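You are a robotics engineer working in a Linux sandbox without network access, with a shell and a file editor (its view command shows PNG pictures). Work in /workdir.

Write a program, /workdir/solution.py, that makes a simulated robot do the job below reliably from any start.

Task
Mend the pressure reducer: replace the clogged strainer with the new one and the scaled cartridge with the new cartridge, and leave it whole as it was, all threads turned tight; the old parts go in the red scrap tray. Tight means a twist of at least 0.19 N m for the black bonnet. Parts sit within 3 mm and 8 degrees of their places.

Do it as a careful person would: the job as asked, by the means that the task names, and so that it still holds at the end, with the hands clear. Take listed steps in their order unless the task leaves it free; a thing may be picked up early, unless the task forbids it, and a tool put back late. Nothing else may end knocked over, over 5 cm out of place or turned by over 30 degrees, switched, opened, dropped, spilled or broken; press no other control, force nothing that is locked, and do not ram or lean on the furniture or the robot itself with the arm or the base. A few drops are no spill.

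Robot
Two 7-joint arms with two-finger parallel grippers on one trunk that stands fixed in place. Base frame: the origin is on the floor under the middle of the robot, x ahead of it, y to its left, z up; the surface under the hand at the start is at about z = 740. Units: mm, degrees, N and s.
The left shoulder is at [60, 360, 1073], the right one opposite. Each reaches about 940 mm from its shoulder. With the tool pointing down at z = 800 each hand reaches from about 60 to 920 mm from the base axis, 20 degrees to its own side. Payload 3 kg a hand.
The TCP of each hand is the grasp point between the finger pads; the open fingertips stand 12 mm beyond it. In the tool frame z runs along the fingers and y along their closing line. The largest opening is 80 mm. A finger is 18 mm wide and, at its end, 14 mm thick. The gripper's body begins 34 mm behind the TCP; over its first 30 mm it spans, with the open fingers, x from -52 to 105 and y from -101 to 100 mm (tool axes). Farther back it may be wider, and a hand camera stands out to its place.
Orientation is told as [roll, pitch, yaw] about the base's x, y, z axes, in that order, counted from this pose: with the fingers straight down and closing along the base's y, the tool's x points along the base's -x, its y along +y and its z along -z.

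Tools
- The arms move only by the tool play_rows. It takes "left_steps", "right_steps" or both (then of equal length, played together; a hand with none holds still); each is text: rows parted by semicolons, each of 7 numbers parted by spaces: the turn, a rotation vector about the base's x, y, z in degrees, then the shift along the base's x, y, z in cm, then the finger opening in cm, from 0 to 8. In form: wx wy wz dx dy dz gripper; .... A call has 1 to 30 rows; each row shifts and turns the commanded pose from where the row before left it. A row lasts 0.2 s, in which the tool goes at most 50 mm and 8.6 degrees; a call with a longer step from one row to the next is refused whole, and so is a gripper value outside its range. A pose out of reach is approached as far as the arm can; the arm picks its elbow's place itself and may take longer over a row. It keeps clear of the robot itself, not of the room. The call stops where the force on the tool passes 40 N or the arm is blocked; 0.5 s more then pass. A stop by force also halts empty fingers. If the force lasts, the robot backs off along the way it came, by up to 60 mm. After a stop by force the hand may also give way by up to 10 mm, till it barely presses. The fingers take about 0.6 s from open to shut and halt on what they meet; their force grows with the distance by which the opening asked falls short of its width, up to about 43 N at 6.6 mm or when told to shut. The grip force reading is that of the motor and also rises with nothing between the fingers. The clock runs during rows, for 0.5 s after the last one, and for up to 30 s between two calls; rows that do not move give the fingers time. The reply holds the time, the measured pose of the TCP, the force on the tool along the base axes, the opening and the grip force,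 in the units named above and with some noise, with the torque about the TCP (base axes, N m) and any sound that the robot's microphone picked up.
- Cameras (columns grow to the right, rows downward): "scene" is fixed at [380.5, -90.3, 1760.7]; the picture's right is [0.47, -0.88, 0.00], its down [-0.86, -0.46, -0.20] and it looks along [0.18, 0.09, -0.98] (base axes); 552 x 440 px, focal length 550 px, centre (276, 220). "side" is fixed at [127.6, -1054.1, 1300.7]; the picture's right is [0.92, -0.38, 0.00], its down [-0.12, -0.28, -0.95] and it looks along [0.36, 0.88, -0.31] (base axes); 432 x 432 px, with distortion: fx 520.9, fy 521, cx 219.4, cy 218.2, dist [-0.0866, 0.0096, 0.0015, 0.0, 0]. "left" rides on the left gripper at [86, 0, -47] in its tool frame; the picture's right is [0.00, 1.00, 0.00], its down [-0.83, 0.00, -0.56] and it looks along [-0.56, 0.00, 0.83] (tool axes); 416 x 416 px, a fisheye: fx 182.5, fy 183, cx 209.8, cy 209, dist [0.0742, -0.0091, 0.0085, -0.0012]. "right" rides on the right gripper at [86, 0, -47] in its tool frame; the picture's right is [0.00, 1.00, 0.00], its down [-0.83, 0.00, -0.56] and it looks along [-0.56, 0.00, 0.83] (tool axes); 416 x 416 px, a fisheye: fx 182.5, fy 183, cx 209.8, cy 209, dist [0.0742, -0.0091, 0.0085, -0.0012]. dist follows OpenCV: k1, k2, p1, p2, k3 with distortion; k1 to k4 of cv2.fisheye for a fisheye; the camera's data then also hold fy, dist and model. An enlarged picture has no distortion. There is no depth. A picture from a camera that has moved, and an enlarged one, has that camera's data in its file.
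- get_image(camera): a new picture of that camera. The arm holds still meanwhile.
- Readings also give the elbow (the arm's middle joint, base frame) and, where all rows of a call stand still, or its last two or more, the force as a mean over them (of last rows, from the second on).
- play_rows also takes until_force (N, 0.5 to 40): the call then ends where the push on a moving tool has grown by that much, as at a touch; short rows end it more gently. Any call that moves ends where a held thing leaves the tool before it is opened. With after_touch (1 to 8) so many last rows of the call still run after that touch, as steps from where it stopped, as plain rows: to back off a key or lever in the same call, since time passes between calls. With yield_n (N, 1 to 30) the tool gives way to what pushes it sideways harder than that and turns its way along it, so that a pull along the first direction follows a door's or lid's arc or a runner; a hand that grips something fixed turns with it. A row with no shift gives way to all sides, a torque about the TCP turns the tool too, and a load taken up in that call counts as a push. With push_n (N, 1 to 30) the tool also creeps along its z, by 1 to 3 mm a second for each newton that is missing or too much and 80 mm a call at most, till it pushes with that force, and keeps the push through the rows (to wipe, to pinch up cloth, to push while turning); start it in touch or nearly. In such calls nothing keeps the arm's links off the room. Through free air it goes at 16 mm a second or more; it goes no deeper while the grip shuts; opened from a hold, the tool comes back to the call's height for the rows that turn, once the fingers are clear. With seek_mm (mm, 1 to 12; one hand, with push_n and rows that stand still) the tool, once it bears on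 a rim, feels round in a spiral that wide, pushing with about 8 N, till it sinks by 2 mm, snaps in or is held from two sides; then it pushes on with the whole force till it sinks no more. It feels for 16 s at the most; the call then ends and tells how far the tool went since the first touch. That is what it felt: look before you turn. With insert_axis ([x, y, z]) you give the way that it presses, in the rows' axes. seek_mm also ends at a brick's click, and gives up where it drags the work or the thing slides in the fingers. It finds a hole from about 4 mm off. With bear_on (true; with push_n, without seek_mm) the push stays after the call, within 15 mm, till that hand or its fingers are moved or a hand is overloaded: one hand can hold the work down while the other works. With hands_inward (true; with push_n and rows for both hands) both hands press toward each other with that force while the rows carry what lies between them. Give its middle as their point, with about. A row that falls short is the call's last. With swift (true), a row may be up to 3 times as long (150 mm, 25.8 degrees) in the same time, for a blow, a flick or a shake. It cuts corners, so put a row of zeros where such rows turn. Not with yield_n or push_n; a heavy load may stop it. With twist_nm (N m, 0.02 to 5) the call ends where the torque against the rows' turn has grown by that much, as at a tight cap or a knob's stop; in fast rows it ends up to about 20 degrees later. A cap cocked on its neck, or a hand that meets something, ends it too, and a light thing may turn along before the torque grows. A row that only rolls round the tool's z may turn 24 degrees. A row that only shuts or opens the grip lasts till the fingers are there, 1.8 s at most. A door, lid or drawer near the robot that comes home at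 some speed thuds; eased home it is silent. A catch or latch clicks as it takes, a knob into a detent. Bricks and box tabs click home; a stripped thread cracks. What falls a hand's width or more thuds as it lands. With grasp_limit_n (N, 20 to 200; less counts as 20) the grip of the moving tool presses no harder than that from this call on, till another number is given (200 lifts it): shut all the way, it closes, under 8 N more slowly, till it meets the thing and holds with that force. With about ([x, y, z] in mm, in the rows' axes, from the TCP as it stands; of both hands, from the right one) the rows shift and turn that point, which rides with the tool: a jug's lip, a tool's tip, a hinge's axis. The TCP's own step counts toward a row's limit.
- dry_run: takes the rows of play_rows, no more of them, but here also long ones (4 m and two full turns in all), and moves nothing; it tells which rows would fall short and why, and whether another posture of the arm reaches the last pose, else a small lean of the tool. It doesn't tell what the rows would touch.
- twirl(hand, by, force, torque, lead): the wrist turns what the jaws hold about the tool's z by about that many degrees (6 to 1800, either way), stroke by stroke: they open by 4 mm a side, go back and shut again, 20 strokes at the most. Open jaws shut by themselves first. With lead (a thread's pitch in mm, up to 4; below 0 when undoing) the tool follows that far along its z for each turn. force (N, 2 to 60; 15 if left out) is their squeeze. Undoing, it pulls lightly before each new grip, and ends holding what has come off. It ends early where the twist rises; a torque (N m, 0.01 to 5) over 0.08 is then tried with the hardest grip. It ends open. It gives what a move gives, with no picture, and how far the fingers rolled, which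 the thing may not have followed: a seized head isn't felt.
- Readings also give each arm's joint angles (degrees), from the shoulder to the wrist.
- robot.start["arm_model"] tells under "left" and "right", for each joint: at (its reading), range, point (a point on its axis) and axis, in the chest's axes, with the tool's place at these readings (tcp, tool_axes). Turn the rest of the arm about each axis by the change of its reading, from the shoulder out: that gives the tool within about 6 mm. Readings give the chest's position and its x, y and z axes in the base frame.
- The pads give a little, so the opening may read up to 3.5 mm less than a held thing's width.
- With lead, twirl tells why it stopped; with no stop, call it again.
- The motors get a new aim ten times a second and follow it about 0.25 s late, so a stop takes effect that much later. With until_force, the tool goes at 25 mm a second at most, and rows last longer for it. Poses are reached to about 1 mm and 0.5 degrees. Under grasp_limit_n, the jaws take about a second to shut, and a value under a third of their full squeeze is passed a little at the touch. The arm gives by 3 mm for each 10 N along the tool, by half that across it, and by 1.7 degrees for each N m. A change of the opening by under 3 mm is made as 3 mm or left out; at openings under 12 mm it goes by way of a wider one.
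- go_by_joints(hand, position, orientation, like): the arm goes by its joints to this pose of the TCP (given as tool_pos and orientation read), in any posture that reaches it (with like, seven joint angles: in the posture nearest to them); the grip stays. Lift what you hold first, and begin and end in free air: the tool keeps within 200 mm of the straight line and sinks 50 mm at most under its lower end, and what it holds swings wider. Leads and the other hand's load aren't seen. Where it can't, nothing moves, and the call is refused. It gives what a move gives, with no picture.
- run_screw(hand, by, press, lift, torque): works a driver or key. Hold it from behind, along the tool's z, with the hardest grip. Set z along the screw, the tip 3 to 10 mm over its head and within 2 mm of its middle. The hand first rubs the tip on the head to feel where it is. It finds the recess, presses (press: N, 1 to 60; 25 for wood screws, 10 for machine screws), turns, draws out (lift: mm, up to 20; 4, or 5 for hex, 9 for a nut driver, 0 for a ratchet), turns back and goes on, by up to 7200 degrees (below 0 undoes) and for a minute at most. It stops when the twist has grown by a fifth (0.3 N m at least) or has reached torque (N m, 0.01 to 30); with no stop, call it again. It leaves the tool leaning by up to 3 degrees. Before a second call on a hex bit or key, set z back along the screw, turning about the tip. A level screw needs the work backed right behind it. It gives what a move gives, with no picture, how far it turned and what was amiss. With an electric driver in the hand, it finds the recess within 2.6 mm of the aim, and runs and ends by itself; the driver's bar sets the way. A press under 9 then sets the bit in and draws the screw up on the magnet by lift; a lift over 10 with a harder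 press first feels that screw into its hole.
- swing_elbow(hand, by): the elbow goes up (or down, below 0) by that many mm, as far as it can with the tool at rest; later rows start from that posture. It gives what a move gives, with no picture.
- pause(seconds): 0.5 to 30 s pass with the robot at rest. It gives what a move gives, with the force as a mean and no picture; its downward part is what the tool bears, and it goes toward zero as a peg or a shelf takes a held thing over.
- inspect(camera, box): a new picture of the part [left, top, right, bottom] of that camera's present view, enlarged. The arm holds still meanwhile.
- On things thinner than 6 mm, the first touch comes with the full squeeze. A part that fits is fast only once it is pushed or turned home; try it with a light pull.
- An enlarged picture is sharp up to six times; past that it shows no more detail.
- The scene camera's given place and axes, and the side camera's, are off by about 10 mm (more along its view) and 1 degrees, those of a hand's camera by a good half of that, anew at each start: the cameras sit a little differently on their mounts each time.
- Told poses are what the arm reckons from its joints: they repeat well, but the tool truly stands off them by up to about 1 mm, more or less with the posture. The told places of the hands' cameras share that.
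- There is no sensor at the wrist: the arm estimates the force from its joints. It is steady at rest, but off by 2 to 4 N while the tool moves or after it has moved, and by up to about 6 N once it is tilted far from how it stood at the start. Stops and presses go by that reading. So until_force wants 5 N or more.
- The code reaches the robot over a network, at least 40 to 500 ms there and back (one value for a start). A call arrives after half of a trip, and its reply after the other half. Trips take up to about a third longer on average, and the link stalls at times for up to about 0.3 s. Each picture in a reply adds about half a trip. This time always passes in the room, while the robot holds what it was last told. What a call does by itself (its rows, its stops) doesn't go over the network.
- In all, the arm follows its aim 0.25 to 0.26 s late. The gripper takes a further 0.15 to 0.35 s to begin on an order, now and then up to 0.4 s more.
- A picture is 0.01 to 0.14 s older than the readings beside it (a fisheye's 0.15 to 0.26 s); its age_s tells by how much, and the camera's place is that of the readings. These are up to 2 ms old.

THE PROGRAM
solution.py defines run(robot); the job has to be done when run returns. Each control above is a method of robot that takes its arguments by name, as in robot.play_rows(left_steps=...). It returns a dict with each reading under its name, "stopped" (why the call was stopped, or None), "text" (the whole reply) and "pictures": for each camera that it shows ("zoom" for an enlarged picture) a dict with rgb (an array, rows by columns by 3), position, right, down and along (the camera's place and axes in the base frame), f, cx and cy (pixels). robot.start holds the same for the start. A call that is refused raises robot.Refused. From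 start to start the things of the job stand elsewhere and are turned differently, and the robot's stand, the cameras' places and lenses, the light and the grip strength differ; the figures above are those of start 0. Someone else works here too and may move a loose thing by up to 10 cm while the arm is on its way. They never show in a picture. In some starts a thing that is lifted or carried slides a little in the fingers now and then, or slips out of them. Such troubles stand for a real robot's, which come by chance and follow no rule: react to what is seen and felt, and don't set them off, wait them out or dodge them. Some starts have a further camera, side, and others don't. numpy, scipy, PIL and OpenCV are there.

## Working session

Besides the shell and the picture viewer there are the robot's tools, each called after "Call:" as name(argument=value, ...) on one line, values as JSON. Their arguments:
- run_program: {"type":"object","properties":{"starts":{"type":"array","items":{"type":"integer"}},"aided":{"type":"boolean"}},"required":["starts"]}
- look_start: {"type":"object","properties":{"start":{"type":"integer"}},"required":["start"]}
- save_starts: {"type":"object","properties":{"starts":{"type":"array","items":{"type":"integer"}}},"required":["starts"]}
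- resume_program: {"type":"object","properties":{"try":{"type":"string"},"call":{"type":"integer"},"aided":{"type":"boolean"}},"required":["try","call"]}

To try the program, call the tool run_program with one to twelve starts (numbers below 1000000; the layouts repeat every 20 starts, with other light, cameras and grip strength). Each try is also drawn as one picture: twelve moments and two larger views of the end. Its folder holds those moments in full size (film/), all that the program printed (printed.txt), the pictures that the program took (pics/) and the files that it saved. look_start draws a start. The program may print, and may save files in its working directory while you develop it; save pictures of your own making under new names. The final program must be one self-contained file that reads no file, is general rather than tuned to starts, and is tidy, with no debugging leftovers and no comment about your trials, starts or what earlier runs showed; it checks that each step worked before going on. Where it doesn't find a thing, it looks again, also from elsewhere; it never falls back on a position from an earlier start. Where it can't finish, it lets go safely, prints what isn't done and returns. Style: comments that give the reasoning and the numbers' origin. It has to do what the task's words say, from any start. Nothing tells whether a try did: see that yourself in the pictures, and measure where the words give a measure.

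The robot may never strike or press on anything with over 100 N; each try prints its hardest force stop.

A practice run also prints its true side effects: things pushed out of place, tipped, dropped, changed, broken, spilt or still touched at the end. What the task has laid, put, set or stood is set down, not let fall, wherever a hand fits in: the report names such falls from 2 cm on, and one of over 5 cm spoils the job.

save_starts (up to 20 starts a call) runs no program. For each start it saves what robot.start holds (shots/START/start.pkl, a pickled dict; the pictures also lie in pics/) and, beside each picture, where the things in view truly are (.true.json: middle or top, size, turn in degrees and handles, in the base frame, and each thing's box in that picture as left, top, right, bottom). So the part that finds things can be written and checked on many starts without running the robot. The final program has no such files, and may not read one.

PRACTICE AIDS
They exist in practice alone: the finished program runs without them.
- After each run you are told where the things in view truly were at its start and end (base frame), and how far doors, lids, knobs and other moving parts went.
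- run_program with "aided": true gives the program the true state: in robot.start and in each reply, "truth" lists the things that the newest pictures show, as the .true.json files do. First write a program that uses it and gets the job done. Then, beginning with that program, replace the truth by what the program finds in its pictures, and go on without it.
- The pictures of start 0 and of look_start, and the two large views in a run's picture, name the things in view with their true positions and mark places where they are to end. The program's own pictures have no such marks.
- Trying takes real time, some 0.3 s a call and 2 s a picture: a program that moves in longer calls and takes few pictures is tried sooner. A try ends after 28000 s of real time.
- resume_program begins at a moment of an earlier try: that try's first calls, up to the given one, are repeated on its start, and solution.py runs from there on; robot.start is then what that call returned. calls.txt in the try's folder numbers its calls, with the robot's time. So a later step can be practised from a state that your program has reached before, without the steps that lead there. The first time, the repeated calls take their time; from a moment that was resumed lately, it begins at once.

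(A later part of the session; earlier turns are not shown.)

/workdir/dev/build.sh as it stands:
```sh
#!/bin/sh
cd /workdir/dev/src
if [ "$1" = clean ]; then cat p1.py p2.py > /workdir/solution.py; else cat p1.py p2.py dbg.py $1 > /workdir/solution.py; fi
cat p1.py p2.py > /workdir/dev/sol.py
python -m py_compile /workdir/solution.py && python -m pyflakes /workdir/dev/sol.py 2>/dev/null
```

Call:
run_program(starts=[2369,2360,2361,2362,2363,2364], aided=true)

```text
start 2369: the program ran to its end; ended at 1068 s after 629 calls; force stops 0; side effects: none; picture: runs/046_start2369/film.png
truly, at the start (base frame, mm): new strainer middle [586.0, 120.0, 759.0], turned -27.0 degrees; new cartridge middle [369.0, -102.0, 769.0], turned 83.0 degrees; black bonnet middle [485.0, 65.0, 857.0], turned -90.0 degrees; scrap top [482.0, 239.0, 744.0], turned -97.0 degrees; pressure reducer leaflet middle [759.0, 46.0, 873.0], turned -95.0 degrees; bright copper tee middle [397.0, 386.0, 749.0], turned 175.0 degrees; red-handled ball valve middle [454.0, 449.0, 765.0], turned -84.0 degrees; red scrap tray middle [482.0, 239.0, 754.0], turned -97.0 degrees; long cut tube middle [542.0, 360.0, 754.0], turned 0.0 degrees; long cut tube middle [590.0, 360.0, 754.0], turned 0.0 degrees; bright end cap middle [402.0, 495.0, 747.0], turned 90.0 degrees
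truly, at the end (base frame, mm): new strainer middle [406.0, 112.0, 759.0], turned -115.0 degrees; new cartridge middle [581.0, 177.0, 769.0], turned 28.0 degrees; yellow slip ring middle [418.0, 10.0, 744.0], turned -135.0 degrees; red valve spring middle [473.0, -97.0, 760.0], turned -69.0 degrees; brass spring plate middle [391.0, 208.0, 751.0], turned 68.0 degrees; black bonnet middle [598.0, -63.0, 791.0], turned 95.0 degrees; clogged strainer middle [505.0, 234.0, 763.0], turned -105.0 degrees; scaled cartridge middle [459.0, 241.0, 773.0], turned -90.0 degrees; scrap top [482.0, 239.0, 744.0], turned -97.0 degrees; red scrap tray middle [482.0, 239.0, 754.0], turned -97.0 degrees; bright copper tee middle [397.0, 386.0, 749.0], turned 175.0 degrees; long cut tube middle [542.0, 360.0, 754.0], turned 0.0 degrees; red-handled ball valve middle [454.0, 449.0, 765.0], turned -84.0 degrees; long cut tube middle [590.0, 360.0, 754.0], turned 0.0 degrees; bright end cap middle [402.0, 495.0, 747.0], turned 90.0 degrees; bright end cap middle [394.0, 550.0, 747.0], turned 90.0 degrees
Trouble: the new strainer had to be pushed into the open
Trouble: it needs another grasp
Trouble: it is not where it was
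Stopped: test over. Not done: fit the new strainer, fit the new cartridge, fit the slip ring, fit the spring, fit the spring plate, fit the bonnet, tighten the bonnet

start 2360: the program ran to its end; ended at 913 s after 518 calls; force stops 0; side effects: none; picture: runs/046_start2360/film.png
truly, at the start (base frame, mm): new strainer middle [639.0, -149.0, 759.0], turned -178.0 degrees; new cartridge middle [613.0, 1.0, 769.0], turned 73.0 degrees; black bonnet middle [535.0, -35.0, 857.0], turned -90.0 degrees; scrap top [481.0, 180.0, 744.0], turned -75.0 degrees; long cut tube middle [592.0, 260.0, 754.0], turned 0.0 degrees; red-handled ball valve middle [504.0, 349.0, 765.0], turned -84.0 degrees; long cut tube middle [640.0, 260.0, 754.0], turned 0.0 degrees; red scrap tray middle [481.0, 180.0, 754.0], turned -75.0 degrees; bright copper tee middle [447.0, 286.0, 749.0], turned 175.0 degrees; long cut tube middle [688.0, 260.0, 754.0], turned 0.0 degrees; bright end cap middle [452.0, 395.0, 747.0], turned 90.0 degrees; bright copper elbow middle [517.0, 456.0, 749.0], turned 155.0 degrees; bright end cap middle [444.0, 450.0, 747.0], turned 90.0 degrees; bright end cap middle [450.0, 505.0, 747.0], turned 90.0 degrees
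truly, at the end (base frame, mm): new strainer middle [664.0, -204.0, 759.0], turned -132.0 degrees; new cartridge middle [691.0, 36.0, 769.0], turned 62.0 degrees; yellow slip ring middle [757.0, -103.0, 744.0], turned 105.0 degrees; red valve spring middle [650.0, -87.0, 760.0], turned 110.0 degrees; brass spring plate middle [455.0, -97.0, 751.0], turned -90.0 degrees; black bonnet middle [487.0, -179.0, 791.0], turned 6.0 degrees; clogged strainer middle [505.0, 186.0, 763.0], turned -90.0 degrees; scaled cartridge middle [457.0, 176.0, 773.0], turned -91.0 degrees; scrap top [481.0, 180.0, 744.0], turned -75.0 degrees; blue-handled ball valve middle [484.0, 562.0, 765.0], turned -98.0 degrees; bright end cap middle [444.0, 450.0, 747.0], turned 90.0 degrees; bright end cap middle [450.0, 505.0, 747.0], turned 90.0 degrees; bright end cap middle [452.0, 395.0, 747.0], turned 90.0 degrees; red-handled ball valve middle [504.0, 349.0, 765.0], turned -84.0 degrees; bright copper elbow middle [517.0, 456.0, 749.0], turned 155.0 degrees; medium cut tube middle [558.0, 622.0, 778.0], turned 90.0 degrees
Trouble: stopped in row 17 (right hand): the held thing left the tool
Stopped: test over. Not done: fit the new strainer, fit the new cartridge, fit the slip ring, fit the spring, fit the spring plate, fit the bonnet, tighten the bonnet

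start 2361: the program ran to its end; ended at 1290 s after 900 calls; force stops 0; side effects: none; picture: runs/046_start2361/film.png
truly, at the start (base frame, mm): new strainer middle [481.0, -183.0, 759.0], turned 10.0 degrees; new cartridge middle [585.0, -136.0, 769.0], turned -48.0 degrees; black bonnet middle [485.0, -35.0, 857.0], turned -90.0 degrees; scrap top [421.0, 159.0, 744.0], turned -109.0 degrees; long cut tube middle [590.0, 260.0, 754.0], turned 0.0 degrees; long cut tube middle [638.0, 260.0, 754.0], turned 0.0 degrees; long cut tube middle [542.0, 260.0, 754.0], turned 0.0 degrees; red-handled ball valve middle [454.0, 349.0, 765.0], turned -84.0 degrees; red scrap tray middle [421.0, 159.0, 754.0], turned -109.0 degrees; pressure reducer leaflet middle [821.0, -10.0, 873.0], turned -83.0 degrees; bright copper tee middle [397.0, 286.0, 749.0], turned 175.0 degrees; blue soldering case middle [695.0, -520.0, 759.0], turned -90.0 degrees
truly, at the end (base frame, mm): new strainer middle [418.0, -193.0, 759.0], turned 65.0 degrees; new cartridge middle [501.0, -178.0, 769.0], turned -71.0 degrees; yellow slip ring middle [662.0, -19.0, 744.0], turned -150.0 degrees; red valve spring middle [581.0, -194.0, 760.0], turned 179.0 degrees; brass spring plate middle [599.0, 107.0, 751.0], turned 20.0 degrees; black bonnet middle [581.0, -5.0, 791.0], turned 167.0 degrees; clogged strainer middle [446.0, 151.0, 763.0], turned -90.0 degrees; scaled cartridge middle [398.0, 168.0, 773.0], turned -90.0 degrees; scrap top [421.0, 159.0, 744.0], turned -109.0 degrees; long cut tube middle [590.0, 260.0, 754.0], turned 0.0 degrees; long cut tube middle [638.0, 260.0, 754.0], turned 0.0 degrees; pressure reducer leaflet middle [821.0, -10.0,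 873.0], turned -83.0 degrees; long cut tube middle [542.0, 260.0, 754.0], turned 0.0 degrees; red scrap tray middle [421.0, 159.0, 754.0], turned -109.0 degrees; red-handled ball valve middle [454.0, 349.0, 765.0], turned -84.0 degrees; bright copper tee middle [397.0, 286.0, 749.0], turned 175.0 degrees
Stopped: test over. Not done: fit the new strainer, fit the new cartridge, fit the slip ring, fit the spring, fit the spring plate, fit the bonnet, tighten the bonnet

start 2362: the program ran to its end; ended at 960 s after 560 calls; force stops 0; side effects: none; picture: runs/046_start2362/film.png
truly, at the start (base frame, mm): new strainer middle [450.0, -10.0, 759.0], turned 8.0 degrees; new cartridge middle [617.0, -148.0, 769.0], turned 52.0 degrees; black bonnet middle [535.0, -35.0, 857.0], turned -90.0 degrees; scrap top [465.0, 152.0, 744.0], turned -99.0 degrees; long cut tube middle [640.0, 260.0, 754.0], turned 0.0 degrees; long cut tube middle [592.0, 260.0, 754.0], turned 0.0 degrees; long cut tube middle [688.0, 260.0, 754.0], turned 0.0 degrees; red-handled ball valve middle [504.0, 349.0, 765.0], turned -84.0 degrees; red scrap tray middle [465.0, 152.0, 754.0], turned -99.0 degrees; bright copper tee middle [447.0, 286.0, 749.0], turned 175.0 degrees; pressure reducer leaflet middle [828.0, -24.0, 873.0], turned -96.0 degrees; bright end cap middle [452.0, 395.0, 747.0], turned 90.0 degrees
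truly, at the end (base frame, mm): new strainer middle [487.0, -179.0, 759.0], turned 20.0 degrees; new cartridge middle [456.0, -99.0, 769.0], turned 11.0 degrees; yellow slip ring middle [647.0, 61.0, 744.0], turned -90.0 degrees; red valve spring middle [614.0, -114.0, 760.0], turned -119.0 degrees; brass spring plate middle [670.0, 108.0, 751.0], turned 166.0 degrees; black bonnet middle [664.0, -52.0, 791.0], turned -167.0 degrees; clogged strainer middle [481.0, 149.0, 763.0], turned -91.0 degrees; scaled cartridge middle [433.0, 158.0, 773.0], turned -92.0 degrees; scrap top [456.0, 153.0, 744.0], turned -101.0 degrees; pressure reducer leaflet middle [828.0, -24.0, 873.0], turned -96.0 degrees; blue-handled ball valve middle [484.0, 562.0, 765.0], turned -98.0 degrees; bright end cap middle [444.0, 450.0, 747.0], turned 90.0 degrees; bright end cap middle [450.0, 505.0, 747.0], turned 90.0 degrees; bright end cap middle [452.0, 395.0, 747.0], turned 90.0 degrees; bright copper elbow middle [518.0, 456.0, 749.0], turned 155.0 degrees; red-handled ball valve middle [504.0, 349.0, 765.0], turned -84.0 degrees
Trouble: the new strainer had to be pushed into the open
Trouble: the fingers met something
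Stopped: test over. Not done: fit the new strainer, fit the new cartridge, fit the slip ring, fit the spring, fit the spring plate, fit the bonnet, tighten the bonnet

start 2363: the program ran to its end; ended at 825 s after 464 calls; force stops 0; side effects: none; picture: runs/046_start2363/film.png
truly, at the start (base frame, mm): new strainer middle [568.0, -181.0, 759.0], turned 88.0 degrees; new cartridge middle [695.0, -132.0, 769.0], turned 8.0 degrees; black bonnet middle [535.0, -35.0, 857.0], turned -90.0 degrees; scrap top [487.0, 174.0, 744.0], turned -54.0 degrees; red scrap tray middle [487.0, 174.0, 754.0], turned -54.0 degrees; long cut tube middle [592.0, 260.0, 754.0], turned 0.0 degrees; long cut tube middle [640.0, 260.0, 754.0], turned 0.0 degrees; bright copper tee middle [447.0, 286.0, 749.0], turned 175.0 degrees; red-handled ball valve middle [504.0, 349.0, 765.0], turned -84.0 degrees; long cut tube middle [688.0, 260.0, 754.0], turned 0.0 degrees
truly, at the end (base frame, mm): new strainer middle [567.0, -194.0, 759.0], turned 137.0 degrees; new cartridge middle [695.0, -132.0, 769.0], turned 8.0 degrees; yellow slip ring middle [631.0, 46.0, 744.0], turned 16.0 degrees; red valve spring middle [714.0, -206.0, 760.0], turned -45.0 degrees; brass spring plate middle [477.0, -71.0, 751.0], turned -29.0 degrees; black bonnet middle [438.0, -179.0, 791.0], turned -123.0 degrees; clogged strainer middle [468.0, 161.0, 763.0], turned -73.0 degrees; scaled cartridge middle [501.0, 191.0, 773.0], turned -88.0 degrees; scrap top [484.0, 176.0, 744.0], turned -52.0 degrees; blue-handled ball valve middle [484.0, 562.0, 765.0], turned -98.0 degrees; bright end cap middle [444.0, 450.0, 747.0], turned 90.0 degrees; bright end cap middle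 [450.0, 505.0, 747.0], turned 90.0 degrees; bright end cap middle [452.0, 395.0, 747.0], turned 90.0 degrees; bright copper elbow middle [517.0, 456.0, 749.0], turned 155.0 degrees; red-handled ball valve middle [504.0, 349.0, 765.0], turned -84.0 degrees; medium cut tube middle [558.0, 622.0, 778.0], turned 90.0 degrees
Trouble: the spring plate had to be pushed into the open
Trouble: the spring plate had to be pushed into the open
Trouble: the bonnet had to be pushed into the open
Stopped: test over. Not done: fit the new strainer, fit the new cartridge, fit the slip ring, fit the spring, fit the spring plate, fit the bonnet, tighten the bonnet

start 2364: the program ran to its end; ended at 1001 s after 561 calls; force stops 0; side effects: none; picture: runs/046_start2364/film.png
truly, at the start (base frame, mm): new strainer middle [457.0, -13.0, 759.0], turned -73.0 degrees; new cartridge middle [439.0, -93.0, 769.0], turned 178.0 degrees; black bonnet middle [535.0, 15.0, 857.0], turned -90.0 degrees; scrap top [667.0, 31.0, 744.0], turned 124.0 degrees; long cut tube middle [592.0, 310.0, 754.0], turned 0.0 degrees; long cut tube middle [640.0, 310.0, 754.0], turned 0.0 degrees; red-handled ball valve middle [504.0, 399.0, 765.0], turned -84.0 degrees; long cut tube middle [688.0, 310.0, 754.0], turned 0.0 degrees
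truly, at the end (base frame, mm): new strainer middle [470.0, -144.0, 759.0], turned -6.0 degrees; new cartridge middle [457.0, -64.0, 769.0], turned -128.0 degrees; yellow slip ring middle [712.0, -128.0, 744.0], turned -104.0 degrees; red valve spring middle [499.0, 180.0, 760.0], turned -125.0 degrees; brass spring plate middle [568.0, -145.0, 751.0], turned 79.0 degrees; black bonnet middle [439.0, 16.0, 791.0], turned -129.0 degrees; clogged strainer middle [647.0, 17.0, 763.0], turned -90.0 degrees; scaled cartridge middle [687.0, 44.0, 773.0], turned -91.0 degrees; scrap top [667.0, 31.0, 744.0], turned 124.0 degrees; red scrap tray middle [667.0, 31.0, 754.0], turned 124.0 degrees; bright end cap middle [444.0, 500.0, 747.0], turned 90.0 degrees; bright end cap middle [452.0, 445.0, 747.0], turned 90.0 degrees; red-handled ball valve middle [504.0, 399.0, 765.0], turned -84.0 degrees; bright end cap middle [450.0, 555.0, 747.0], turned 90.0 degrees; blue-handled ball valve middle [484.0, 612.0, 765.0], turned -98.0 degrees; bright copper elbow middle [518.0, 506.0, 749.0], turned 155.0 degrees
Trouble: the spring plate had to be pushed into the open
Stopped: test over. Not done: fit the new strainer, fit the new cartridge, fit the slip ring, fit the spring, fit the spring plate, fit the bonnet, tighten the bonnet
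```

```bash
cd /workdir; dev/build.sh clean; for d in runs/046*; do echo == $d; grep "STOOD\|SLIP\|PRINT\|NO \|NONE\|TROUBLE\|Error" $d/log.txt | cut -c1-130; done
```

```text
== runs/046_start2360
 290.1 PICK SLIP RING r [ 584.7 -178.4  824.1] [  0.   -0.1 185.3] 35.5
 413.8 SLIP! toppled bonnet [192. -48.   0.] [ 0.  25.  99.5]
 465.7 STOOD bonnet goes 1
 496.9 SLIP! toppled spring plate [128.  32.   0.] [ 0.  15.  23.4]
 524.2 PRINT Trouble: stopped in row 17 (right hand): the held thing left the tool
 581.0 STOOD spring plate goes 1
 606.9 SLIP! toppled new strainer [ 96. -16.   0.] [  0.   25.  -35.1]
 676.6 STOOD new strainer goes 1
 703.5 SLIP! toppled new cartridge [176.  64.   0.] [  0.   15.  143.4]
 713.8 STOOD new cartridge goes 0
 739.3 SLIP! toppled spring [128. -80.   0.] [  0.   15.  111.5]
 824.2 STOOD spring goes 1
 857.5 SLIP! toppled spring plate [128. 144.   0.] [  0.   25.  128.4]
 912.6 STOOD spring plate goes 1
 912.6 PRINT Stopped: test over. Not done: fit the new strainer, fit the new cartridge, fit the slip ring, fit the spring, fit the
== runs/046_start2361
 354.3 PICK SLIP RING r [ 549.5 -179.2  824.1] [ 0.   0.  49.7] 35.8
 505.6 SLIP! toppled bonnet [ 64. 144.   0.] [ 0.  15.  31.3]
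 702.3 STOOD bonnet goes 2
 724.4 NO PLACE spring
 960.7 STOOD spring goes 0
 998.1 SLIP! toppled new strainer [128. 160.   0.] [  0.   15.  133.1]
1069.5 STOOD new strainer goes 1
1106.0 SLIP! toppled new cartridge [-48.  48.   0.] [  0.   15.  179.1]
1162.6 STOOD new cartridge goes 1
1202.8 SLIP! toppled spring plate [ 80. 208.   0.] [ 0.  15.  74.4]
1267.5 STOOD spring plate goes 1
1278.1 TROUBLE it needs another grasp
1278.1 RECOVER NONE r [598.4 107.9 812.8] [  0.1 -28.  -40. ] 37.5
1286.5 STOOD spring plate goes 0
1286.5 PRINT Stopped: test over. Not done: fit the new strainer, fit the new cartridge, fit the slip ring, fit the spring, fit the
== runs/046_start2362
 326.3 PICK SLIP RING r [ 664.3 -179.3  822.9] [  0.    0.  -25.1] 35.6
 437.9 SLIP! toppled bonnet [64. 48.  0.] [  0.   15.  -22.3]
 512.4 STOOD bonnet goes 2
 537.1 SLIP! toppled new strainer [ 16. 160.   0.] [ 0. 15. 75.]
 567.9 PRINT Trouble: the new strainer had to be pushed into the open
 567.9 RECOVER NONE r [554.7 144.3 771.5] [-0.2 -0.2  4.9] 0.0
 638.9 PRINT Trouble: the fingers met something
 638.9 RECOVER NONE r [559.1 117.5 764.6] [ -0.1 -14.9 -83.1] 50.1
 698.9 STOOD new strainer goes 3
 727.6 SLIP! toppled new cartridge [ 96. 176.   0.] [  0.   15.  116.2]
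 784.4 STOOD new cartridge goes 1
 834.3 TROUBLE the arm fell short
 857.5 STOOD spring plate goes 0
 884.6 SLIP! toppled spring plate [128. 144.   0.] [  0.   25.  155.5]
 896.9 STOOD spring plate goes 0
 929.4 TROUBLE the arm fell short
 954.9 STOOD spring goes 0
 954.9 PRINT Stopped: test over. Not done: fit the new strainer, fit the new cartridge, fit the slip ring, fit the spring, fit the
== runs/046_start2363
 286.3 PICK SLIP RING r [ 646.9 -193.3  823.7] [ 0.1  0.  65. ] 35.9
 384.4 NO TOPPLE new cartridge
 384.4 STOOD new cartridge goes 0
 401.2 TROUBLE the fingers missed it
 426.1 STOOD spring goes 0
 463.9 SLIP! toppled spring plate [ 32. 128.   0.] [  0.   25.  114.9]
 491.0 PRINT Trouble: the spring plate had to be pushed into the open
 491.0 RECOVER NONE r [544.8 103.6 767.5] [-0.2 20.  64.7] 0.0
 528.5 PRINT Trouble: the spring plate had to be pushed into the open
 528.5 RECOVER NONE r [593.4 161.9 767.9] [  0.    0.  110.2] 0.0
 542.5 STOOD spring plate goes 2
 573.8 SLIP! toppled new strainer [64.  0.  0.] [ 0.  15.  31.6]
 633.4 STOOD new strainer goes 1
 667.5 SLIP! toppled spring plate [-64. -32.   0.] [  0.   40.  151.5]
 681.2 STOOD spring plate goes 0
 710.3 SLIP! toppled bonnet [ 48. 112.   0.] [ 0.  25.  81.2]
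 746.8 PRINT Trouble: the bonnet had to be pushed into the open
 746.8 RECOVER NONE r [587.7 167.6 772.6] [-0.1  0.1 34.8] 0.0
 824.4 STOOD bonnet goes 2
 824.4 PRINT Stopped: test over. Not done: fit the new strainer, fit the new cartridge, fit the slip ring, fit the spring, fit the
== runs/046_start2364
 304.8 PICK SLIP RING r [ 550.1 -145.9  826.1] [-0.1 -0.2 35. ] 35.7
 440.9 SLIP! toppled spring [80. 80.  0.] [  0.  40. 117.]
 515.5 STOOD spring goes 1
 552.4 SLIP! toppled spring plate [-80. 208.   0.] [  0.  25. 121.]
 602.3 STOOD spring plate goes 1
 636.4 SLIP! toppled spring plate [-64.  32.   0.] [  0.   25.  120.6]
 666.1 PRINT Trouble: the spring plate had to be pushed into the open
 666.1 RECOVER NONE r [469.1  57.  766.7] [  0.   20.  154.9] 0.0
 730.2 STOOD spring plate goes 2
 757.7 SLIP! toppled new strainer [-48.  96.   0.] [  0.   25.  148.3]
 814.0 STOOD new strainer goes 1
 846.4 SLIP! toppled new cartridge [ 32. 160.   0.] [  0.   15.  106.5]
 911.5 STOOD new cartridge goes 1
 945.9 SLIP! toppled bonnet [  0. 192.   0.] [  0.   15.  139.4]
 972.6   spot NONE then [np.float64(-28.0)] cpu 1.12
 997.4 STOOD bonnet goes 1
 997.4 PRINT Stopped: test over. Not done: fit the new strainer, fit the new cartridge, fit the slip ring, fit the spring, fit the
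== runs/046_start2369
 294.7 PICK SLIP RING r [453.1 -63.2 825.3] [-0.1 -0.2 79.9] 35.5
 417.3 SLIP! toppled spring [-64. 240.   0.] [  0.   25.  135.1]
 513.4   spot NONE then [np.float64(50.0)] cpu 0.45
 535.0 STOOD spring goes 2
 565.7 SLIP! toppled new strainer [-80. 176.   0.] [  0.   15.  113.9]
 599.4 PRINT Trouble: the new strainer had to be pushed into the open
 599.4 RECOVER NONE r [399.1 248.5 763.5] [  0.1  -0.1 -39.9] 0.0
 695.5 STOOD new strainer goes 2
 725.0 SLIP! toppled new cartridge [64.  0.  0.] [ 0.  15.  76.3]
 741.5 PRINT Trouble: it needs another grasp
 741.5 RECOVER NONE r [564.3 100.2 807.1] [ 9.9 30.2 70.7] 50.1
 816.6 STOOD new cartridge goes 3
 843.6 SLIP! toppled spring plate [ -64. -112.    0.] [  0.   25.  178.1]
 854.7 STOOD spring plate goes 0
 879.9 SLIP! toppled bonnet [ 32. -96.   0.] [  0.   15.  -24.2]
 925.7 PRINT Trouble: it is not where it was
 925.7 RECOVER NONE r [353.9   2.6 816.9] [-10.2  50.2 106.9] 61.3
 989.6 STOOD bonnet goes 3
1019.3 SLIP! toppled spring plate [64. 32.  0.] [ 0.  15.  34.6]
1063.8 STOOD spring plate goes 1
1063.8 PRINT Stopped: test over. Not done: fit the new strainer, fit the new cartridge, fit the slip ring, fit the spring, fit the
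```

```bash
cd /workdir; awk '$1>=879 && $1<=990' runs/046_start2369/log.txt | cut -c1-165; echo; awk '$1>=505 && $1<=703' runs/046_start2361/log.txt | grep -v "   dry" | cut -c1-165; awk '$1>=505 && $1<=703' runs/046_start2361/log.txt | grep -c "   dry"
```

```text
 879.9 SLIP! toppled bonnet [ 32. -96.   0.] [  0.   15.  -24.2]
 879.9 FIND BONNET r [563.5 -51.9 885.7] [  0.   15.1 -24.2] 61.0
 879.9     idn #149 bonnet sc 0.64 foot [555.4 -52.7 768.5] tilt 97.1 hd -25 shift [ 4.6  1.2 -2. ] err [0.3 0.  0.1] 97
 879.9   confirm r [563.5 -51.9 885.7] [  0.   15.1 -24.2] 61.0
 885.7     idn #150 bonnet sc 0.61 foot [555.2 -52.5 769.3] tilt 97.3 hd -25 shift [-0.1  0.5  0.7] err [0.2 0.5 0.8] 97
 885.7   found True cpu 6.09
 885.7 PICK BONNET r [601.3 -74.3 866.9] [0.1 0.2 0.1] 61.0
 885.7     chose [619.9 -82.9 764.6] [ 10.    0.  -24.6] cost 59.04 clear 4
 893.0     fit #152 bonnet sc 0.61 foot [555.4 -52.7 769.5] tilt 97.6 hd -24 shift [ 0.3  0.  -0.1] err [0.5 0.5 0.8] 97
 900.5   park bonnet r [620.4 -82.6 764.2] [  9.9   0.  -24.6] 35.4
 900.5     chose [372.6 -47.9 809.7] [  0. -50. 110.] cost 17.41 clear 0
 900.5   spot [ -96. -160.    0.] [  0. -50. 110.] then [np.float64(50.0)] cpu 0.44
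 910.0   lower bonnet r [372.2 -48.  821.2] [  0.4 -49.9 109.5] 35.4
 910.0     fit #154 bonnet sc 0.65 foot [387.6 -95.6 768.8] tilt 47.0 hd 109 shift [-0.5 -0.5 -0.6] err [-0.3 -1.3 -0.4] 47
 913.6     fit #155 bonnet sc 0.64 foot [389.3 -94.7 756.7] tilt 45.0 hd 109 shift [0.2 0.1 0. ] err [-0.3 -0.6 -0.3] 45
 913.6   short by -0.82
 913.6   release bonnet r [374.2 -49.  810.8] [  0.1 -51.9 109.7] 35.4
 917.7     fit #156 bonnet sc 0.38 foot [378.2 -71.6 768.2] tilt 100.1 hd 107 shift [-2.8  3.6 -2.6] err [  6.5 -12.5  -2.7] 97
 917.7 PICK BONNET r [374.4 -49.3 856.1] [  0.1 -51.8 109.7] 61.3
 917.7     chose [354.    2.3 761.3] [-10.  50. 107.] cost 40.92 clear 16
 925.7     fit #158 bonnet sc 0.24 foot [375.9 -69.1 765.8] tilt 97.3 hd 109 shift [-4.2  2.3  0. ] err [  2.3 -10.3  -2.7] 97
 925.7 PRINT Trouble: it is not where it was
 925.7 RECOVER NONE r [353.9   2.6 816.9] [-10.2  50.2 106.9] 61.3
 932.2 FIND BONNET r [354.    2.1 846.8] [ -9.5  49.9 107.4] 80.0
 932.2     idn #160 bonnet sc 0.65 foot [372.7 -58.5 769.2] tilt 98.0 hd 109 shift [-7.5 12.7  2.8] err [-1.   0.1  0.1] 97
 932.2   confirm r [354.    2.1 846.8] [ -9.5  49.9 107.4] 80.0
 941.2     idn #161 bonnet sc 0.59 foot [373.4 -59.3 769.3] tilt 98.0 hd 109 shift [ 0.9 -0.7  0.1] err [-0.1 -0.5  0.2] 97
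 941.2   found True cpu 6.2
 941.2 PICK BONNET r [355.7 -10.5 868. ] [ 0.2  0.  -0.1] 80.0
 941.2     chose [349.2  10.8 764.6] [  0.  -28.  -70.9] cost 34.93 clear 16
 950.7     fit #163 bonnet sc 0.69 foot [373.  -58.9 768.5] tilt 97.0 hd 109 shift [-0.5  0.5  0.1] err [-0.6 -0.1  0.3] 97
 958.2   park bonnet r [348.5  11.4 764.6] [  0.2 -27.7 -70.8] 34.9
 958.2     chose [591.6 -63.7 814.8] [  0.   69.3 185. ] cost 9.34 clear 20
 958.2   spot [ 112. -128.    0.] [  0.   69.3 185. ] then [] cpu 0.46
 974.1   lower bonnet r [591.6 -63.7 827. ] [ -0.2  69.6 184.7] 34.9
 974.1     fit #165 bonnet sc 0.65 foot [596.1 -63.6 752.1] tilt 0.5 shift [-1.2 -0.5 -0.5] err [-1.3 -0.8  0.1] 0
 978.1      >> [593.1, -63.6, 814.6] [-0.2, 69.5, -175.3] 34.9 [-0.7, -1.5, 4.9] ['stopped in row 7 (right hand): the force on the tool changed by as much as was ask
 978.1     fit #166 bonnet sc 0.65 foot [597.3 -63.4 739.5] tilt 0.3 shift [-0.   0.1 -0.2] err [-0.9 -0.6 -0.5] 0
 978.1   short by -0.92
 978.1   release bonnet r [593.1 -63.6 814.6] [ -0.2  69.5 184.7] 34.9
 982.4     fit #167 bonnet sc 0.71 foot [597.9 -63.4 739.7] tilt 0.4 shift [ 0.3 -0.1  0.2] err [-0.4 -0.5 -0.3] 0
 982.4   UNWIND [  73.1   32.   -38.4  126.3 -139.7   36.3   -1.9]
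 989.6 STOOD bonnet goes 3
 989.6     chose [424.1 -50.4 767.7] [  0 -28   5] cost 12.17 clear 20
 989.6 PICK SPRING PLATE r [ 399.8 -480.  1150.1] [ 0.2  0.1 -0.2] 61.0
 989.6     chose [424.1 -50.4 767.7] [  0 -28   5] cost 12.17 clear 20

 505.6 SLIP! toppled bonnet [ 64. 144.   0.] [ 0.  15.  31.3]
 505.6 FIND BONNET r [594.4 136.6 886.3] [ 0.3 15.1 31.2] 60.9
 505.6     idn #79 bonnet sc 0.18 foot [600.1 120.8 846.7] tilt 178.9 hd 36 shift [21.2 -5.9 -0.7] err [-35.1 -24.6  33.7] 97
 505.6     idn #80 bonnet sc 0.54 foot [593.6 120.9 769.1] tilt 96.8 hd 30 shift [ 23.9   5.3 -28.6] err [1.4 0.2 1.1] 97
 505.6     idn #81 bonnet sc 0.56 foot [593.5 120.9 769. ] tilt 96.9 hd 30 shift [ 7.8  5.4 -1.5] err [1.3 0.3 0.9] 97
 505.6   confirm r [594.4 136.6 886.3] [ 0.3 15.1 31.2] 60.9
 529.7     idn #82 bonnet sc 0.57 foot [592.5 119.6 769.7] tilt 97.2 hd 30 shift [-1.  -1.5  0.3] err [ 0.4 -1.1  1.3] 97
 529.7   found True cpu 12.35
 529.7 PICK BONNET l [636.9 145.7 866.7] [ 0.1 -0.1  0. ] 80.0
 529.7     chose [654.4 155.3 763.6] [ 0.   0.  29.9] cost 51.74 clear 8
 538.7     fit #84 bonnet sc 0.58 foot [592.7 119.6 769.6] tilt 97.3 hd 30 shift [ 0.2 -0.1 -0.1] err [ 0.6 -1.3  1.1] 97
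 547.6   park bonnet l [654.7 155.3 764. ] [-0.1  0.  29.9] 35.4
 547.6     chose [ 385.2 -149.2  809.6] [  0.  -49.9 -95. ] cost 11.29 clear 20
 547.6   spot [-96. -64.   0.] [  0.  -49.9 -95. ] then [np.float64(50.0)] cpu 0.66
 565.0   lower bonnet l [ 384.8 -149.   821.1] [ -0.2 -50.  -94.8] 35.4
 565.0     fit #86 bonnet sc 0.59 foot [ 389.2 -100.8  769.6] tilt 47.1 hd -95 shift [ 0.1 -1.8 -0.2] err [-0.2 -1.1  1.3] 47
 570.8     fit #87 bonnet sc 0.54 foot [389.4 -99.8 759. ] tilt 47.2 hd -95 shift [-0.1  0.2  0. ] err [ 0.  -1.   1.6] 47
 570.8   short by 0.5
 570.8   release bonnet l [ 385.1 -148.1  810.4] [ -0.2 -50.  -94.8] 35.4
 576.6     fit #88 bonnet sc 0.16 foot [ 381.6 -117.4  769.9] tilt 97.8 hd -95 shift [-5.8  2.6 -0.5] err [-17.8  22.3   1. ] 97
 576.6 FIND BONNET l [ 385.5 -147.1  856.1] [ -0.1 -49.9 -94.9] 61.4
 576.6     idn #90 bonnet sc 0.29 foot [ 407.2 -103.7  782.1] tilt 108.7 hd -104 shift [12.5 19.7  2.3] err [ 0.5 39.4  3.7] 97
 576.6     idn #91 bonnet sc 0.37 foot [ 387.3 -106.8  785.7] tilt 108.9 hd -77 shift [  0.6 -14.7  -4.2] err [ 3.2 36.2  7.2] 97
 576.6     idn #92 bonnet sc 0.3 foot [398.2 -99.1 781.4] tilt 106.4 hd -88 shift [ 6.4 23.1  2.6] err [ 5. 42.  5.] 97
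 576.6     idn #93 bonnet sc 0.3 foot [ 402.6 -122.6  783.7] tilt 107.8 hd -96 shift [-16.4  16.2   3.7] err [ 2.1 19.1  6.1] 97
 576.6     idn #94 bonnet sc 0.3 foot [ 399.4 -132.7  770.8] tilt 94.7 hd -93 shift [ 3.1 19.6  2.2] err [1.7 6.6 4.6] 97
 576.6   confirm l [ 385.5 -147.1  856.1] [ -0.1 -49.9 -94.9] 61.4
 604.5     idn #95 bonnet sc 0.22 foot [ 395.2 -136.1  778.3] tilt 105.5 hd -95 shift [ -7.3 -31.3  -4.4] err [-4.2  4.9  2.7] 97
 613.3     idn #96 bonnet sc 0.21 foot [ 354.7 -188.1  798.6] tilt 120.8 hd 49 shift [-14.5  -1.4   3.3] err [-11.4  34.8  10.5] 97
 619.8     idn #97 bonnet sc 0.28 foot [ 403.2 -219.7  783.8] tilt 105.1 hd 88 shift [  6.8 -16.7   1.4] err [ 9.9 19.6  8.6] 97
 627.3     idn #98 bonnet sc 0.22 foot [ 421.7 -132.5  802.6] tilt 118.6 hd -104 shift [ 12.7 -22.2   9.1] err [15.9 14.  16.3] 97
 637.0     idn #100 bonnet sc 0.53 foot [ 399.7 -139.1  769. ] tilt 97.0 hd -95 shift [ 12.6 -19.3  -0.7] err [0.6 0.4 0.8] 97
 637.0     idn #101 bonnet sc 0.54 foot [ 399.9 -139.2  768.8] tilt 96.9 hd -95 shift [  2.1  -2.6 -10.7] err [0.6 0.4 0.7] 97
 637.0     idn #102 bonnet sc 0.19 foot [719.2 -12.6 755.4] tilt 45.3 hd -146 shift [11.7 14.1 26.9] err [294.3 157.1  29.3] 97
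 637.0     idn #103 bonnet sc 0.18 foot [655.3 -47.  762.8] tilt 80.0 hd 18 shift [ 5.4 -0.1 -1.9] err [308.  158.8   9.7] 97
 637.0   confirm r [ 422.9 -171.   931.2] [-0.2 -0.2  0.1] 60.9
 654.3     idn #104 bonnet sc 0.5 foot [ 399.5 -139.1  770.3] tilt 97.9 hd -95 shift [-0.1  0.2  0.6] err [0.6 0.5 1.3] 97
 654.3   found True cpu 35.14
 654.3 PICK BONNET r [ 395.9 -189.7  867.9] [ 0.1  0.  -0.2] 60.9
 654.3     chose [ 393.8 -212.5  762.3] [  0.   50.  -94.5] cost 29.07 clear 20
 666.2     fit #106 bonnet sc 0.56 foot [ 399.9 -140.6  768.7] tilt 97.3 hd -95 shift [ 0.1 -1.5 -1. ] err [ 0.7 -1.   0.3] 97
 675.8   park bonnet r [ 394.1 -213.6  761.5] [  0.   50.  -94.8] 35.9
 675.8     chose [580.6  -1.1 814.3] [  0.  -47.3 -55. ] cost 5.43 clear 12
 675.8   spot [96. 32.  0.] [  0.  -47.3 -55. ] then [] cpu 0.74
 690.8   lower bonnet r [580.7  -1.3 826.1] [ -0.1 -47.2 -54.7] 35.9
 690.8     fit #108 bonnet sc 0.51 foot [581.2  -1.7 751. ] tilt 0.4 shift [ 0.   1.4 -1.6] err [-0.4  1.3 -0. ] 0
 696.4     fit #109 bonnet sc 0.54 foot [581.  -3. 740.] tilt 0.4 shift [-0.  -0.3  0.2] err [-0.7  0.9  0. ] 0
 696.4   short by -0.66
 696.4   release bonnet r [580.4  -2.4 815. ] [  0.  -47.2 -54.8] 35.9
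 702.3     fit #110 bonnet sc 0.52 foot [581.1  -2.9 739.9] tilt 0.2 shift [ 0.3  0.1 -0.2] err [ 0.3  2.  -0.1] 0
 702.3 STOOD bonnet goes 2
 702.3     chose [ 548.7 -180.4  783.6] [  0 -28  50] cost 14.74 clear 20
 702.3 PICK SPRING r [580.5  -2.7 866.8] [ -0.1 -47.2 -54.7] 60.9
 702.3     chose [ 548.7 -180.4  783.6] [  0 -28  50] cost 14.74 clear 20
0
```

```bash
cd /workdir; awk '$1>=537 && $1<=785' runs/046_start2362/log.txt | grep -v "   dry"| cut -c1-165; grep "tray \[" runs/046_start2362/log.txt runs/046_start2363/log.txt
```

```text
 537.1 SLIP! toppled new strainer [ 16. 160.   0.] [ 0. 15. 75.]
 537.1 FIND NEW STRAINER r [558.7 155.1 855.8] [ 0.  15.1 75.2] 49.8
 537.1     idn #102 new strainer sc 0.46 foot [549.4 124.9 756.6] tilt 79.1 hd 78 shift [-0.9  5.7 -4.9] err [ 0.3 -1.3  3.3] 80
 537.1     idn #103 new strainer sc 0.33 foot [550.  130.  751.5] tilt 69.1 hd 79 shift [-13.6   2.5   1.1] err [0.4 2.9 1.5] 80
 537.1     idn #104 new strainer sc 0.4 foot [389.3  -2.8 763.4] tilt 90.3 hd 109 shift [-20.   -5.8   0.4] err [-169.9 -129.3    6.3] 80
 537.1   confirm r [558.7 155.1 855.8] [ 0.  15.1 75.2] 49.8
 551.2     idn #105 new strainer sc 0.57 foot [549.9 126.9 752.6] tilt 80.5 hd 79 shift [ 0.3  2.1 -4.5] err [ 0.6  0.8 -1.2] 80
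 551.2   found True cpu 12.59
 551.2 PICK NEW STRAINER r [552.8 143.8 868.1] [0.3 0.2 0. ] 49.8
 551.2     chose [489.  148.9 787.6] [0 0 5] cost 0.27 clear 20
 551.2     chose [440.8 156.4 800.5] [0 0 5] cost 0.19 clear 20
 551.2     chose [647.   61.8 754.6] [  0   0 -25] cost 2.33 clear 20
 551.2   shove new strainer r [552.8 143.8 868.1] [0.3 0.2 0. ] 49.8
 567.9 PRINT Trouble: the new strainer had to be pushed into the open
 567.9 RECOVER NONE r [554.7 144.3 771.5] [-0.2 -0.2  4.9] 0.0
 573.4 FIND NEW STRAINER r [554.6 144.  801.4] [-0.1 -0.2  4.9] 19.9
 573.4     idn #107 new strainer sc 0.29 foot [ 661.2 -107.9  743.2] tilt 12.6 hd 4 shift [2.4 7.  2.6] err [ 104.4 -209.6    5.3] 82
 573.4     idn #108 new strainer sc 0.48 foot [642.1 -89.  739. ] tilt 19.4 hd -7 shift [ 5.4 -3.2 -5.5] err [  87.5 -191.7    0.4] 82
 573.4     idn #109 new strainer sc 0.44 foot [763.5 156.5 754. ] tilt 82.1 hd 99 shift [13.3  6.2 -9.5] err [199.4  73.6  -0.3] 82
 573.4   confirm r [554.6 144.  801.4] [-0.1 -0.2  4.9] 19.9
 586.8     idn #110 new strainer sc 0.0 foot [642.3 -90.2 740.1] tilt 18.8 hd -4 shift [ 0.1 -1.   1.2] err [  87.5 -192.7    1.6] 82
 592.5     idn #111 new strainer sc 0.12 foot [ 649.1 -101.7  771.9] tilt 119.2 hd -16 shift [ 17.  -16.7   5. ] err [ 104.5 -208.4    5.4] 82
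 598.9     idn #112 new strainer sc 0.0 foot [644.8 -86.5 742.4] tilt 18.1 hd -9 shift [2.3 2.3 3.6] err [  89.8 -189.5    3.9] 82
 605.9     idn #113 new strainer sc 0.0 foot [ 646.6 -102.   756.5] tilt 90.5 hd 78 shift [ 2.2  6.8 -1.1] err [  89.7 -185.    -0.7] 82
 615.0     idn #115 new strainer sc 0.34 foot [ 688.3 -154.4  748.4] tilt 40.7 hd -6 shift [-2.1  6.7  3.5] err [ 139.9 -257.8    6.2] 82
 615.0     idn #116 new strainer sc 0.58 foot [563.7  83.1 753.3] tilt 81.3 hd 97 shift [ 2.3  0.8 -1.1] err [ 0.4  0.2 -0.7] 82
 615.0   confirm r [593.4 146.4 929.8] [ 0.1  0.  -0.1] 19.9
 624.1     idn #117 new strainer sc 0.58 foot [563.5  83.4 752.9] tilt 80.6 hd 97 shift [-0.3  0.2 -0.2] err [ 0.1  0.4 -0.9] 82
 624.1   found True cpu 32.69
 624.1 PICK NEW STRAINER r [560.8 101.8 867.3] [ 0.2 -0.1  0. ] 19.9
 624.1     chose [559.1 117.4 761.4] [  0.  -15.  -82.7] cost 28.34 clear 0
 633.9     fit #119 new strainer sc 0.7 foot [563.   83.1 753.6] tilt 81.9 hd 97 shift [-0.4 -0.2  0.3] err [-0.3  0.3 -0.6] 82
 638.9      >> [559.1, 117.5, 764.6] [-0.1, -14.9, -83.1] 50.1 [0.0, -0.3, 0.0] ['stopped in row 13 (right hand): the force on the tool changed by as much as was ask
 638.9 PRINT Trouble: the fingers met something
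 638.9 RECOVER NONE r [559.1 117.5 764.6] [ -0.1 -14.9 -83.1] 50.1
 644.3 FIND NEW STRAINER r [558.9 117.5 794.4] [  0.  -14.9 -83.1] 70.0
 644.3     idn #121 new strainer sc 0.7 foot [562.9  83.2 753.5] tilt 81.8 hd 97 shift [-0.   0.1 -0.1] err [-0.4  0.4 -0.7] 82
 644.3   confirm r [558.9 117.5 794.4] [  0.  -14.9 -83.1] 70.0
 652.5     idn #122 new strainer sc 0.59 foot [563.4  83.2 752.7] tilt 80.6 hd 97 shift [ 0.4 -0.  -0.5] err [ 0.   0.3 -1.1] 82
 652.5   found True cpu 6.29
 652.5 PICK NEW STRAINER r [560.5 102.3 867.3] [-0.1 -0.1  0.1] 70.0
 652.5     chose [559.1 117.3 761.1] [  0.  -15.  -82.8] cost 28.32 clear 0
 662.2     fit #124 new strainer sc 0.69 foot [563.   83.1 753.6] tilt 81.8 hd 97 shift [-0.3 -0.1  0.5] err [-0.3  0.3 -0.7] 82
 668.8   park new strainer r [558.6 117.2 761.4] [  0.2 -15.1 -83.1] 36.1
 668.8     chose [ 486.3 -178.2  775.4] [  0.   63.3 170. ] cost 13.38 clear 20
 668.8   spot [ -48. -144.    0.] [  0.   63.3 170. ] then [] cpu 0.48
 684.0   lower new strainer r [ 486.3 -178.2  787.9] [  0.5  63.3 170.6] 36.1
 684.0     fit #126 new strainer sc 0.61 foot [ 486.  -178.3  751.6] tilt 3.3 shift [-1.   0.6 -1.1] err [-0.8  0.8 -1. ] 3
 688.0      >> [485.9, -178.4, 776.0] [-0.3, 64.6, 169.9] 36.1 [0.3, -1.1, -0.9] ['stopped in row 7 (right hand): the force on the tool changed by as much as was ask
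 688.0     fit #127 new strainer sc 0.64 foot [ 486.4 -178.3  740. ] tilt 2.3 shift [0.1 0.2 0.3] err [-0.8  0.8 -0.6] 2
 688.0   short by -0.24
 688.0   release new strainer r [ 485.9 -178.4  776. ] [ -0.3  64.6 169.9] 36.1
 691.8     fit #128 new strainer sc 0.65 foot [ 486.7 -178.3  739.5] tilt 0.2 shift [ 0.2 -0.1 -0.5] err [-0.4  0.7 -0. ] 0
 691.8   UNWIND [  69.9   22.3  -32.7  148.6 -128.4   47.7   -2.3]
 698.9 STOOD new strainer goes 3
 698.9     chose [ 616.7 -149.1  799.3] [  0 -28  50] cost 13.51 clear 20
 698.9 PICK NEW CARTRIDGE r [ 400.3 -480.2 1150. ] [ 0.   0.  -0.1] 50.1
 698.9     chose [ 616.7 -149.1  799.3] [  0 -28  50] cost 13.51 clear 20
 705.2     fit #130 new cartridge sc 0.73 foot [ 617.6 -148.2  739.3] tilt 0.1 shift [-0.1 -0.4 -0.1] err [ 0.6 -0.3 -0.2] 0
 727.6 SLIP! toppled new cartridge [ 96. 176.   0.] [  0.   15.  116.2]
 727.6 FIND NEW CARTRIDGE r [613.4 177.  863.9] [  0.1  15.2 116.6] 50.1
 727.6     idn #132 new cartridge sc 0.62 foot [630.5 141.1 751.2] tilt 77.9 hd 118 shift [ -5.1   7.6 -12.6] err [0.1 0.6 0.4] 77
 727.6   confirm r [613.4 177.  863.9] [  0.1  15.2 116.6] 50.1
 742.0     idn #133 new cartridge sc 0.6 foot [630.5 140.1 750.8] tilt 77.2 hd 118 shift [ 0.1 -1.  -0. ] err [ 0.2 -0.4  0.3] 77
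 742.0   found True cpu 5.02
 742.0 PICK NEW CARTRIDGE l [616.8 166.  867.4] [ 0.   0.2 -0.2] 80.1
 742.0     chose [613.8 172.1 762. ] [  0.    0.  -62.5] cost 33.2 clear 16
 750.0     fit #135 new cartridge sc 0.6 foot [630.7 138.6 750.6] tilt 77.3 hd 117 shift [ 0.3 -1.5 -0.3] err [ 0.5 -1.9  0.1] 77
 756.7   park new cartridge l [614.3 170.7 761.6] [  0.2   0.  -62.7] 36.7
 756.7     chose [460.  -97.9 778.5] [   0.    65.4 -170. ] cost 11.05 clear 20
 756.7   spot [-80. -64.   0.] [   0.    65.4 -170. ] then [] cpu 0.53
 769.5   lower new cartridge l [460.4 -97.7 790.5] [   0.    65.3 -169.9] 36.7
 769.5     fit #137 new cartridge sc 0.62 foot [455.5 -99.5 754.3] tilt 12.1 hd 11 shift [ 0.1 -1.   1.2] err [-0.5 -1.3 -0.9] 12
 773.8      >> [461.0, -97.4, 777.8] [0.5, 63.4, -169.3] 36.7 [0.1, 1.6, 3.6] ['stopped in row 8 (left hand): the force on the tool changed by as much as was asked; 
 773.8     fit #138 new cartridge sc 0.6 foot [455.1 -99.4 742.1] tilt 14.1 hd 12 shift [0.2 0.2 0.3] err [-0.9 -0.8 -0.3] 14
 773.8   short by 0.53
 773.8   release new cartridge l [461.  -97.4 777.8] [   0.5   63.4 -169.3] 36.7
 777.9     fit #139 new cartridge sc 0.76 foot [455.1 -99.5 738.9] tilt 0.1 shift [ 0.1 -0.1 -3.2] err [-0.8 -0.5 -0.6] 0
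 777.9   UNWIND [ 50.4  35.5  11.3 117.2 -97.2  63.1 -31.7]
 784.4 STOOD new cartridge goes 1
 784.4     chose [ 550.1 -180.1  768.7] [  0 -28  40] cost 14.76 clear 8
 784.4 PICK SPRING PLATE l [ 400.1  480.  1149.8] [-0.1 -0.1  0.3] 49.8
runs/046_start2362/log.txt:  74.8   tray [464.1 152.7 739.2] 171.18 [465.0, 152.0, 744.0] 171.0
runs/046_start2362/log.txt: 376.0   tray [465.1 152.1 740.2] 171.96 [465.0, 152.0, 744.0] 171.0
runs/046_start2362/log.txt: 404.8   tray [463.7 151.8 740.2] 171.2 [465.0, 152.0, 744.0] 171.0
runs/046_start2363/log.txt:  78.5   tray [484.  175.5 739.1] 35.84 [487.0, 174.0, 744.0] 36.0
runs/046_start2363/log.txt: 339.5   tray [488.1 174.  740.1] 36.6 [487.0, 174.0, 744.0] 36.0
runs/046_start2363/log.txt: 370.6   tray [486.4 174.5 740.1] 36.38 [487.0, 174.0, 744.0] 36.0
```

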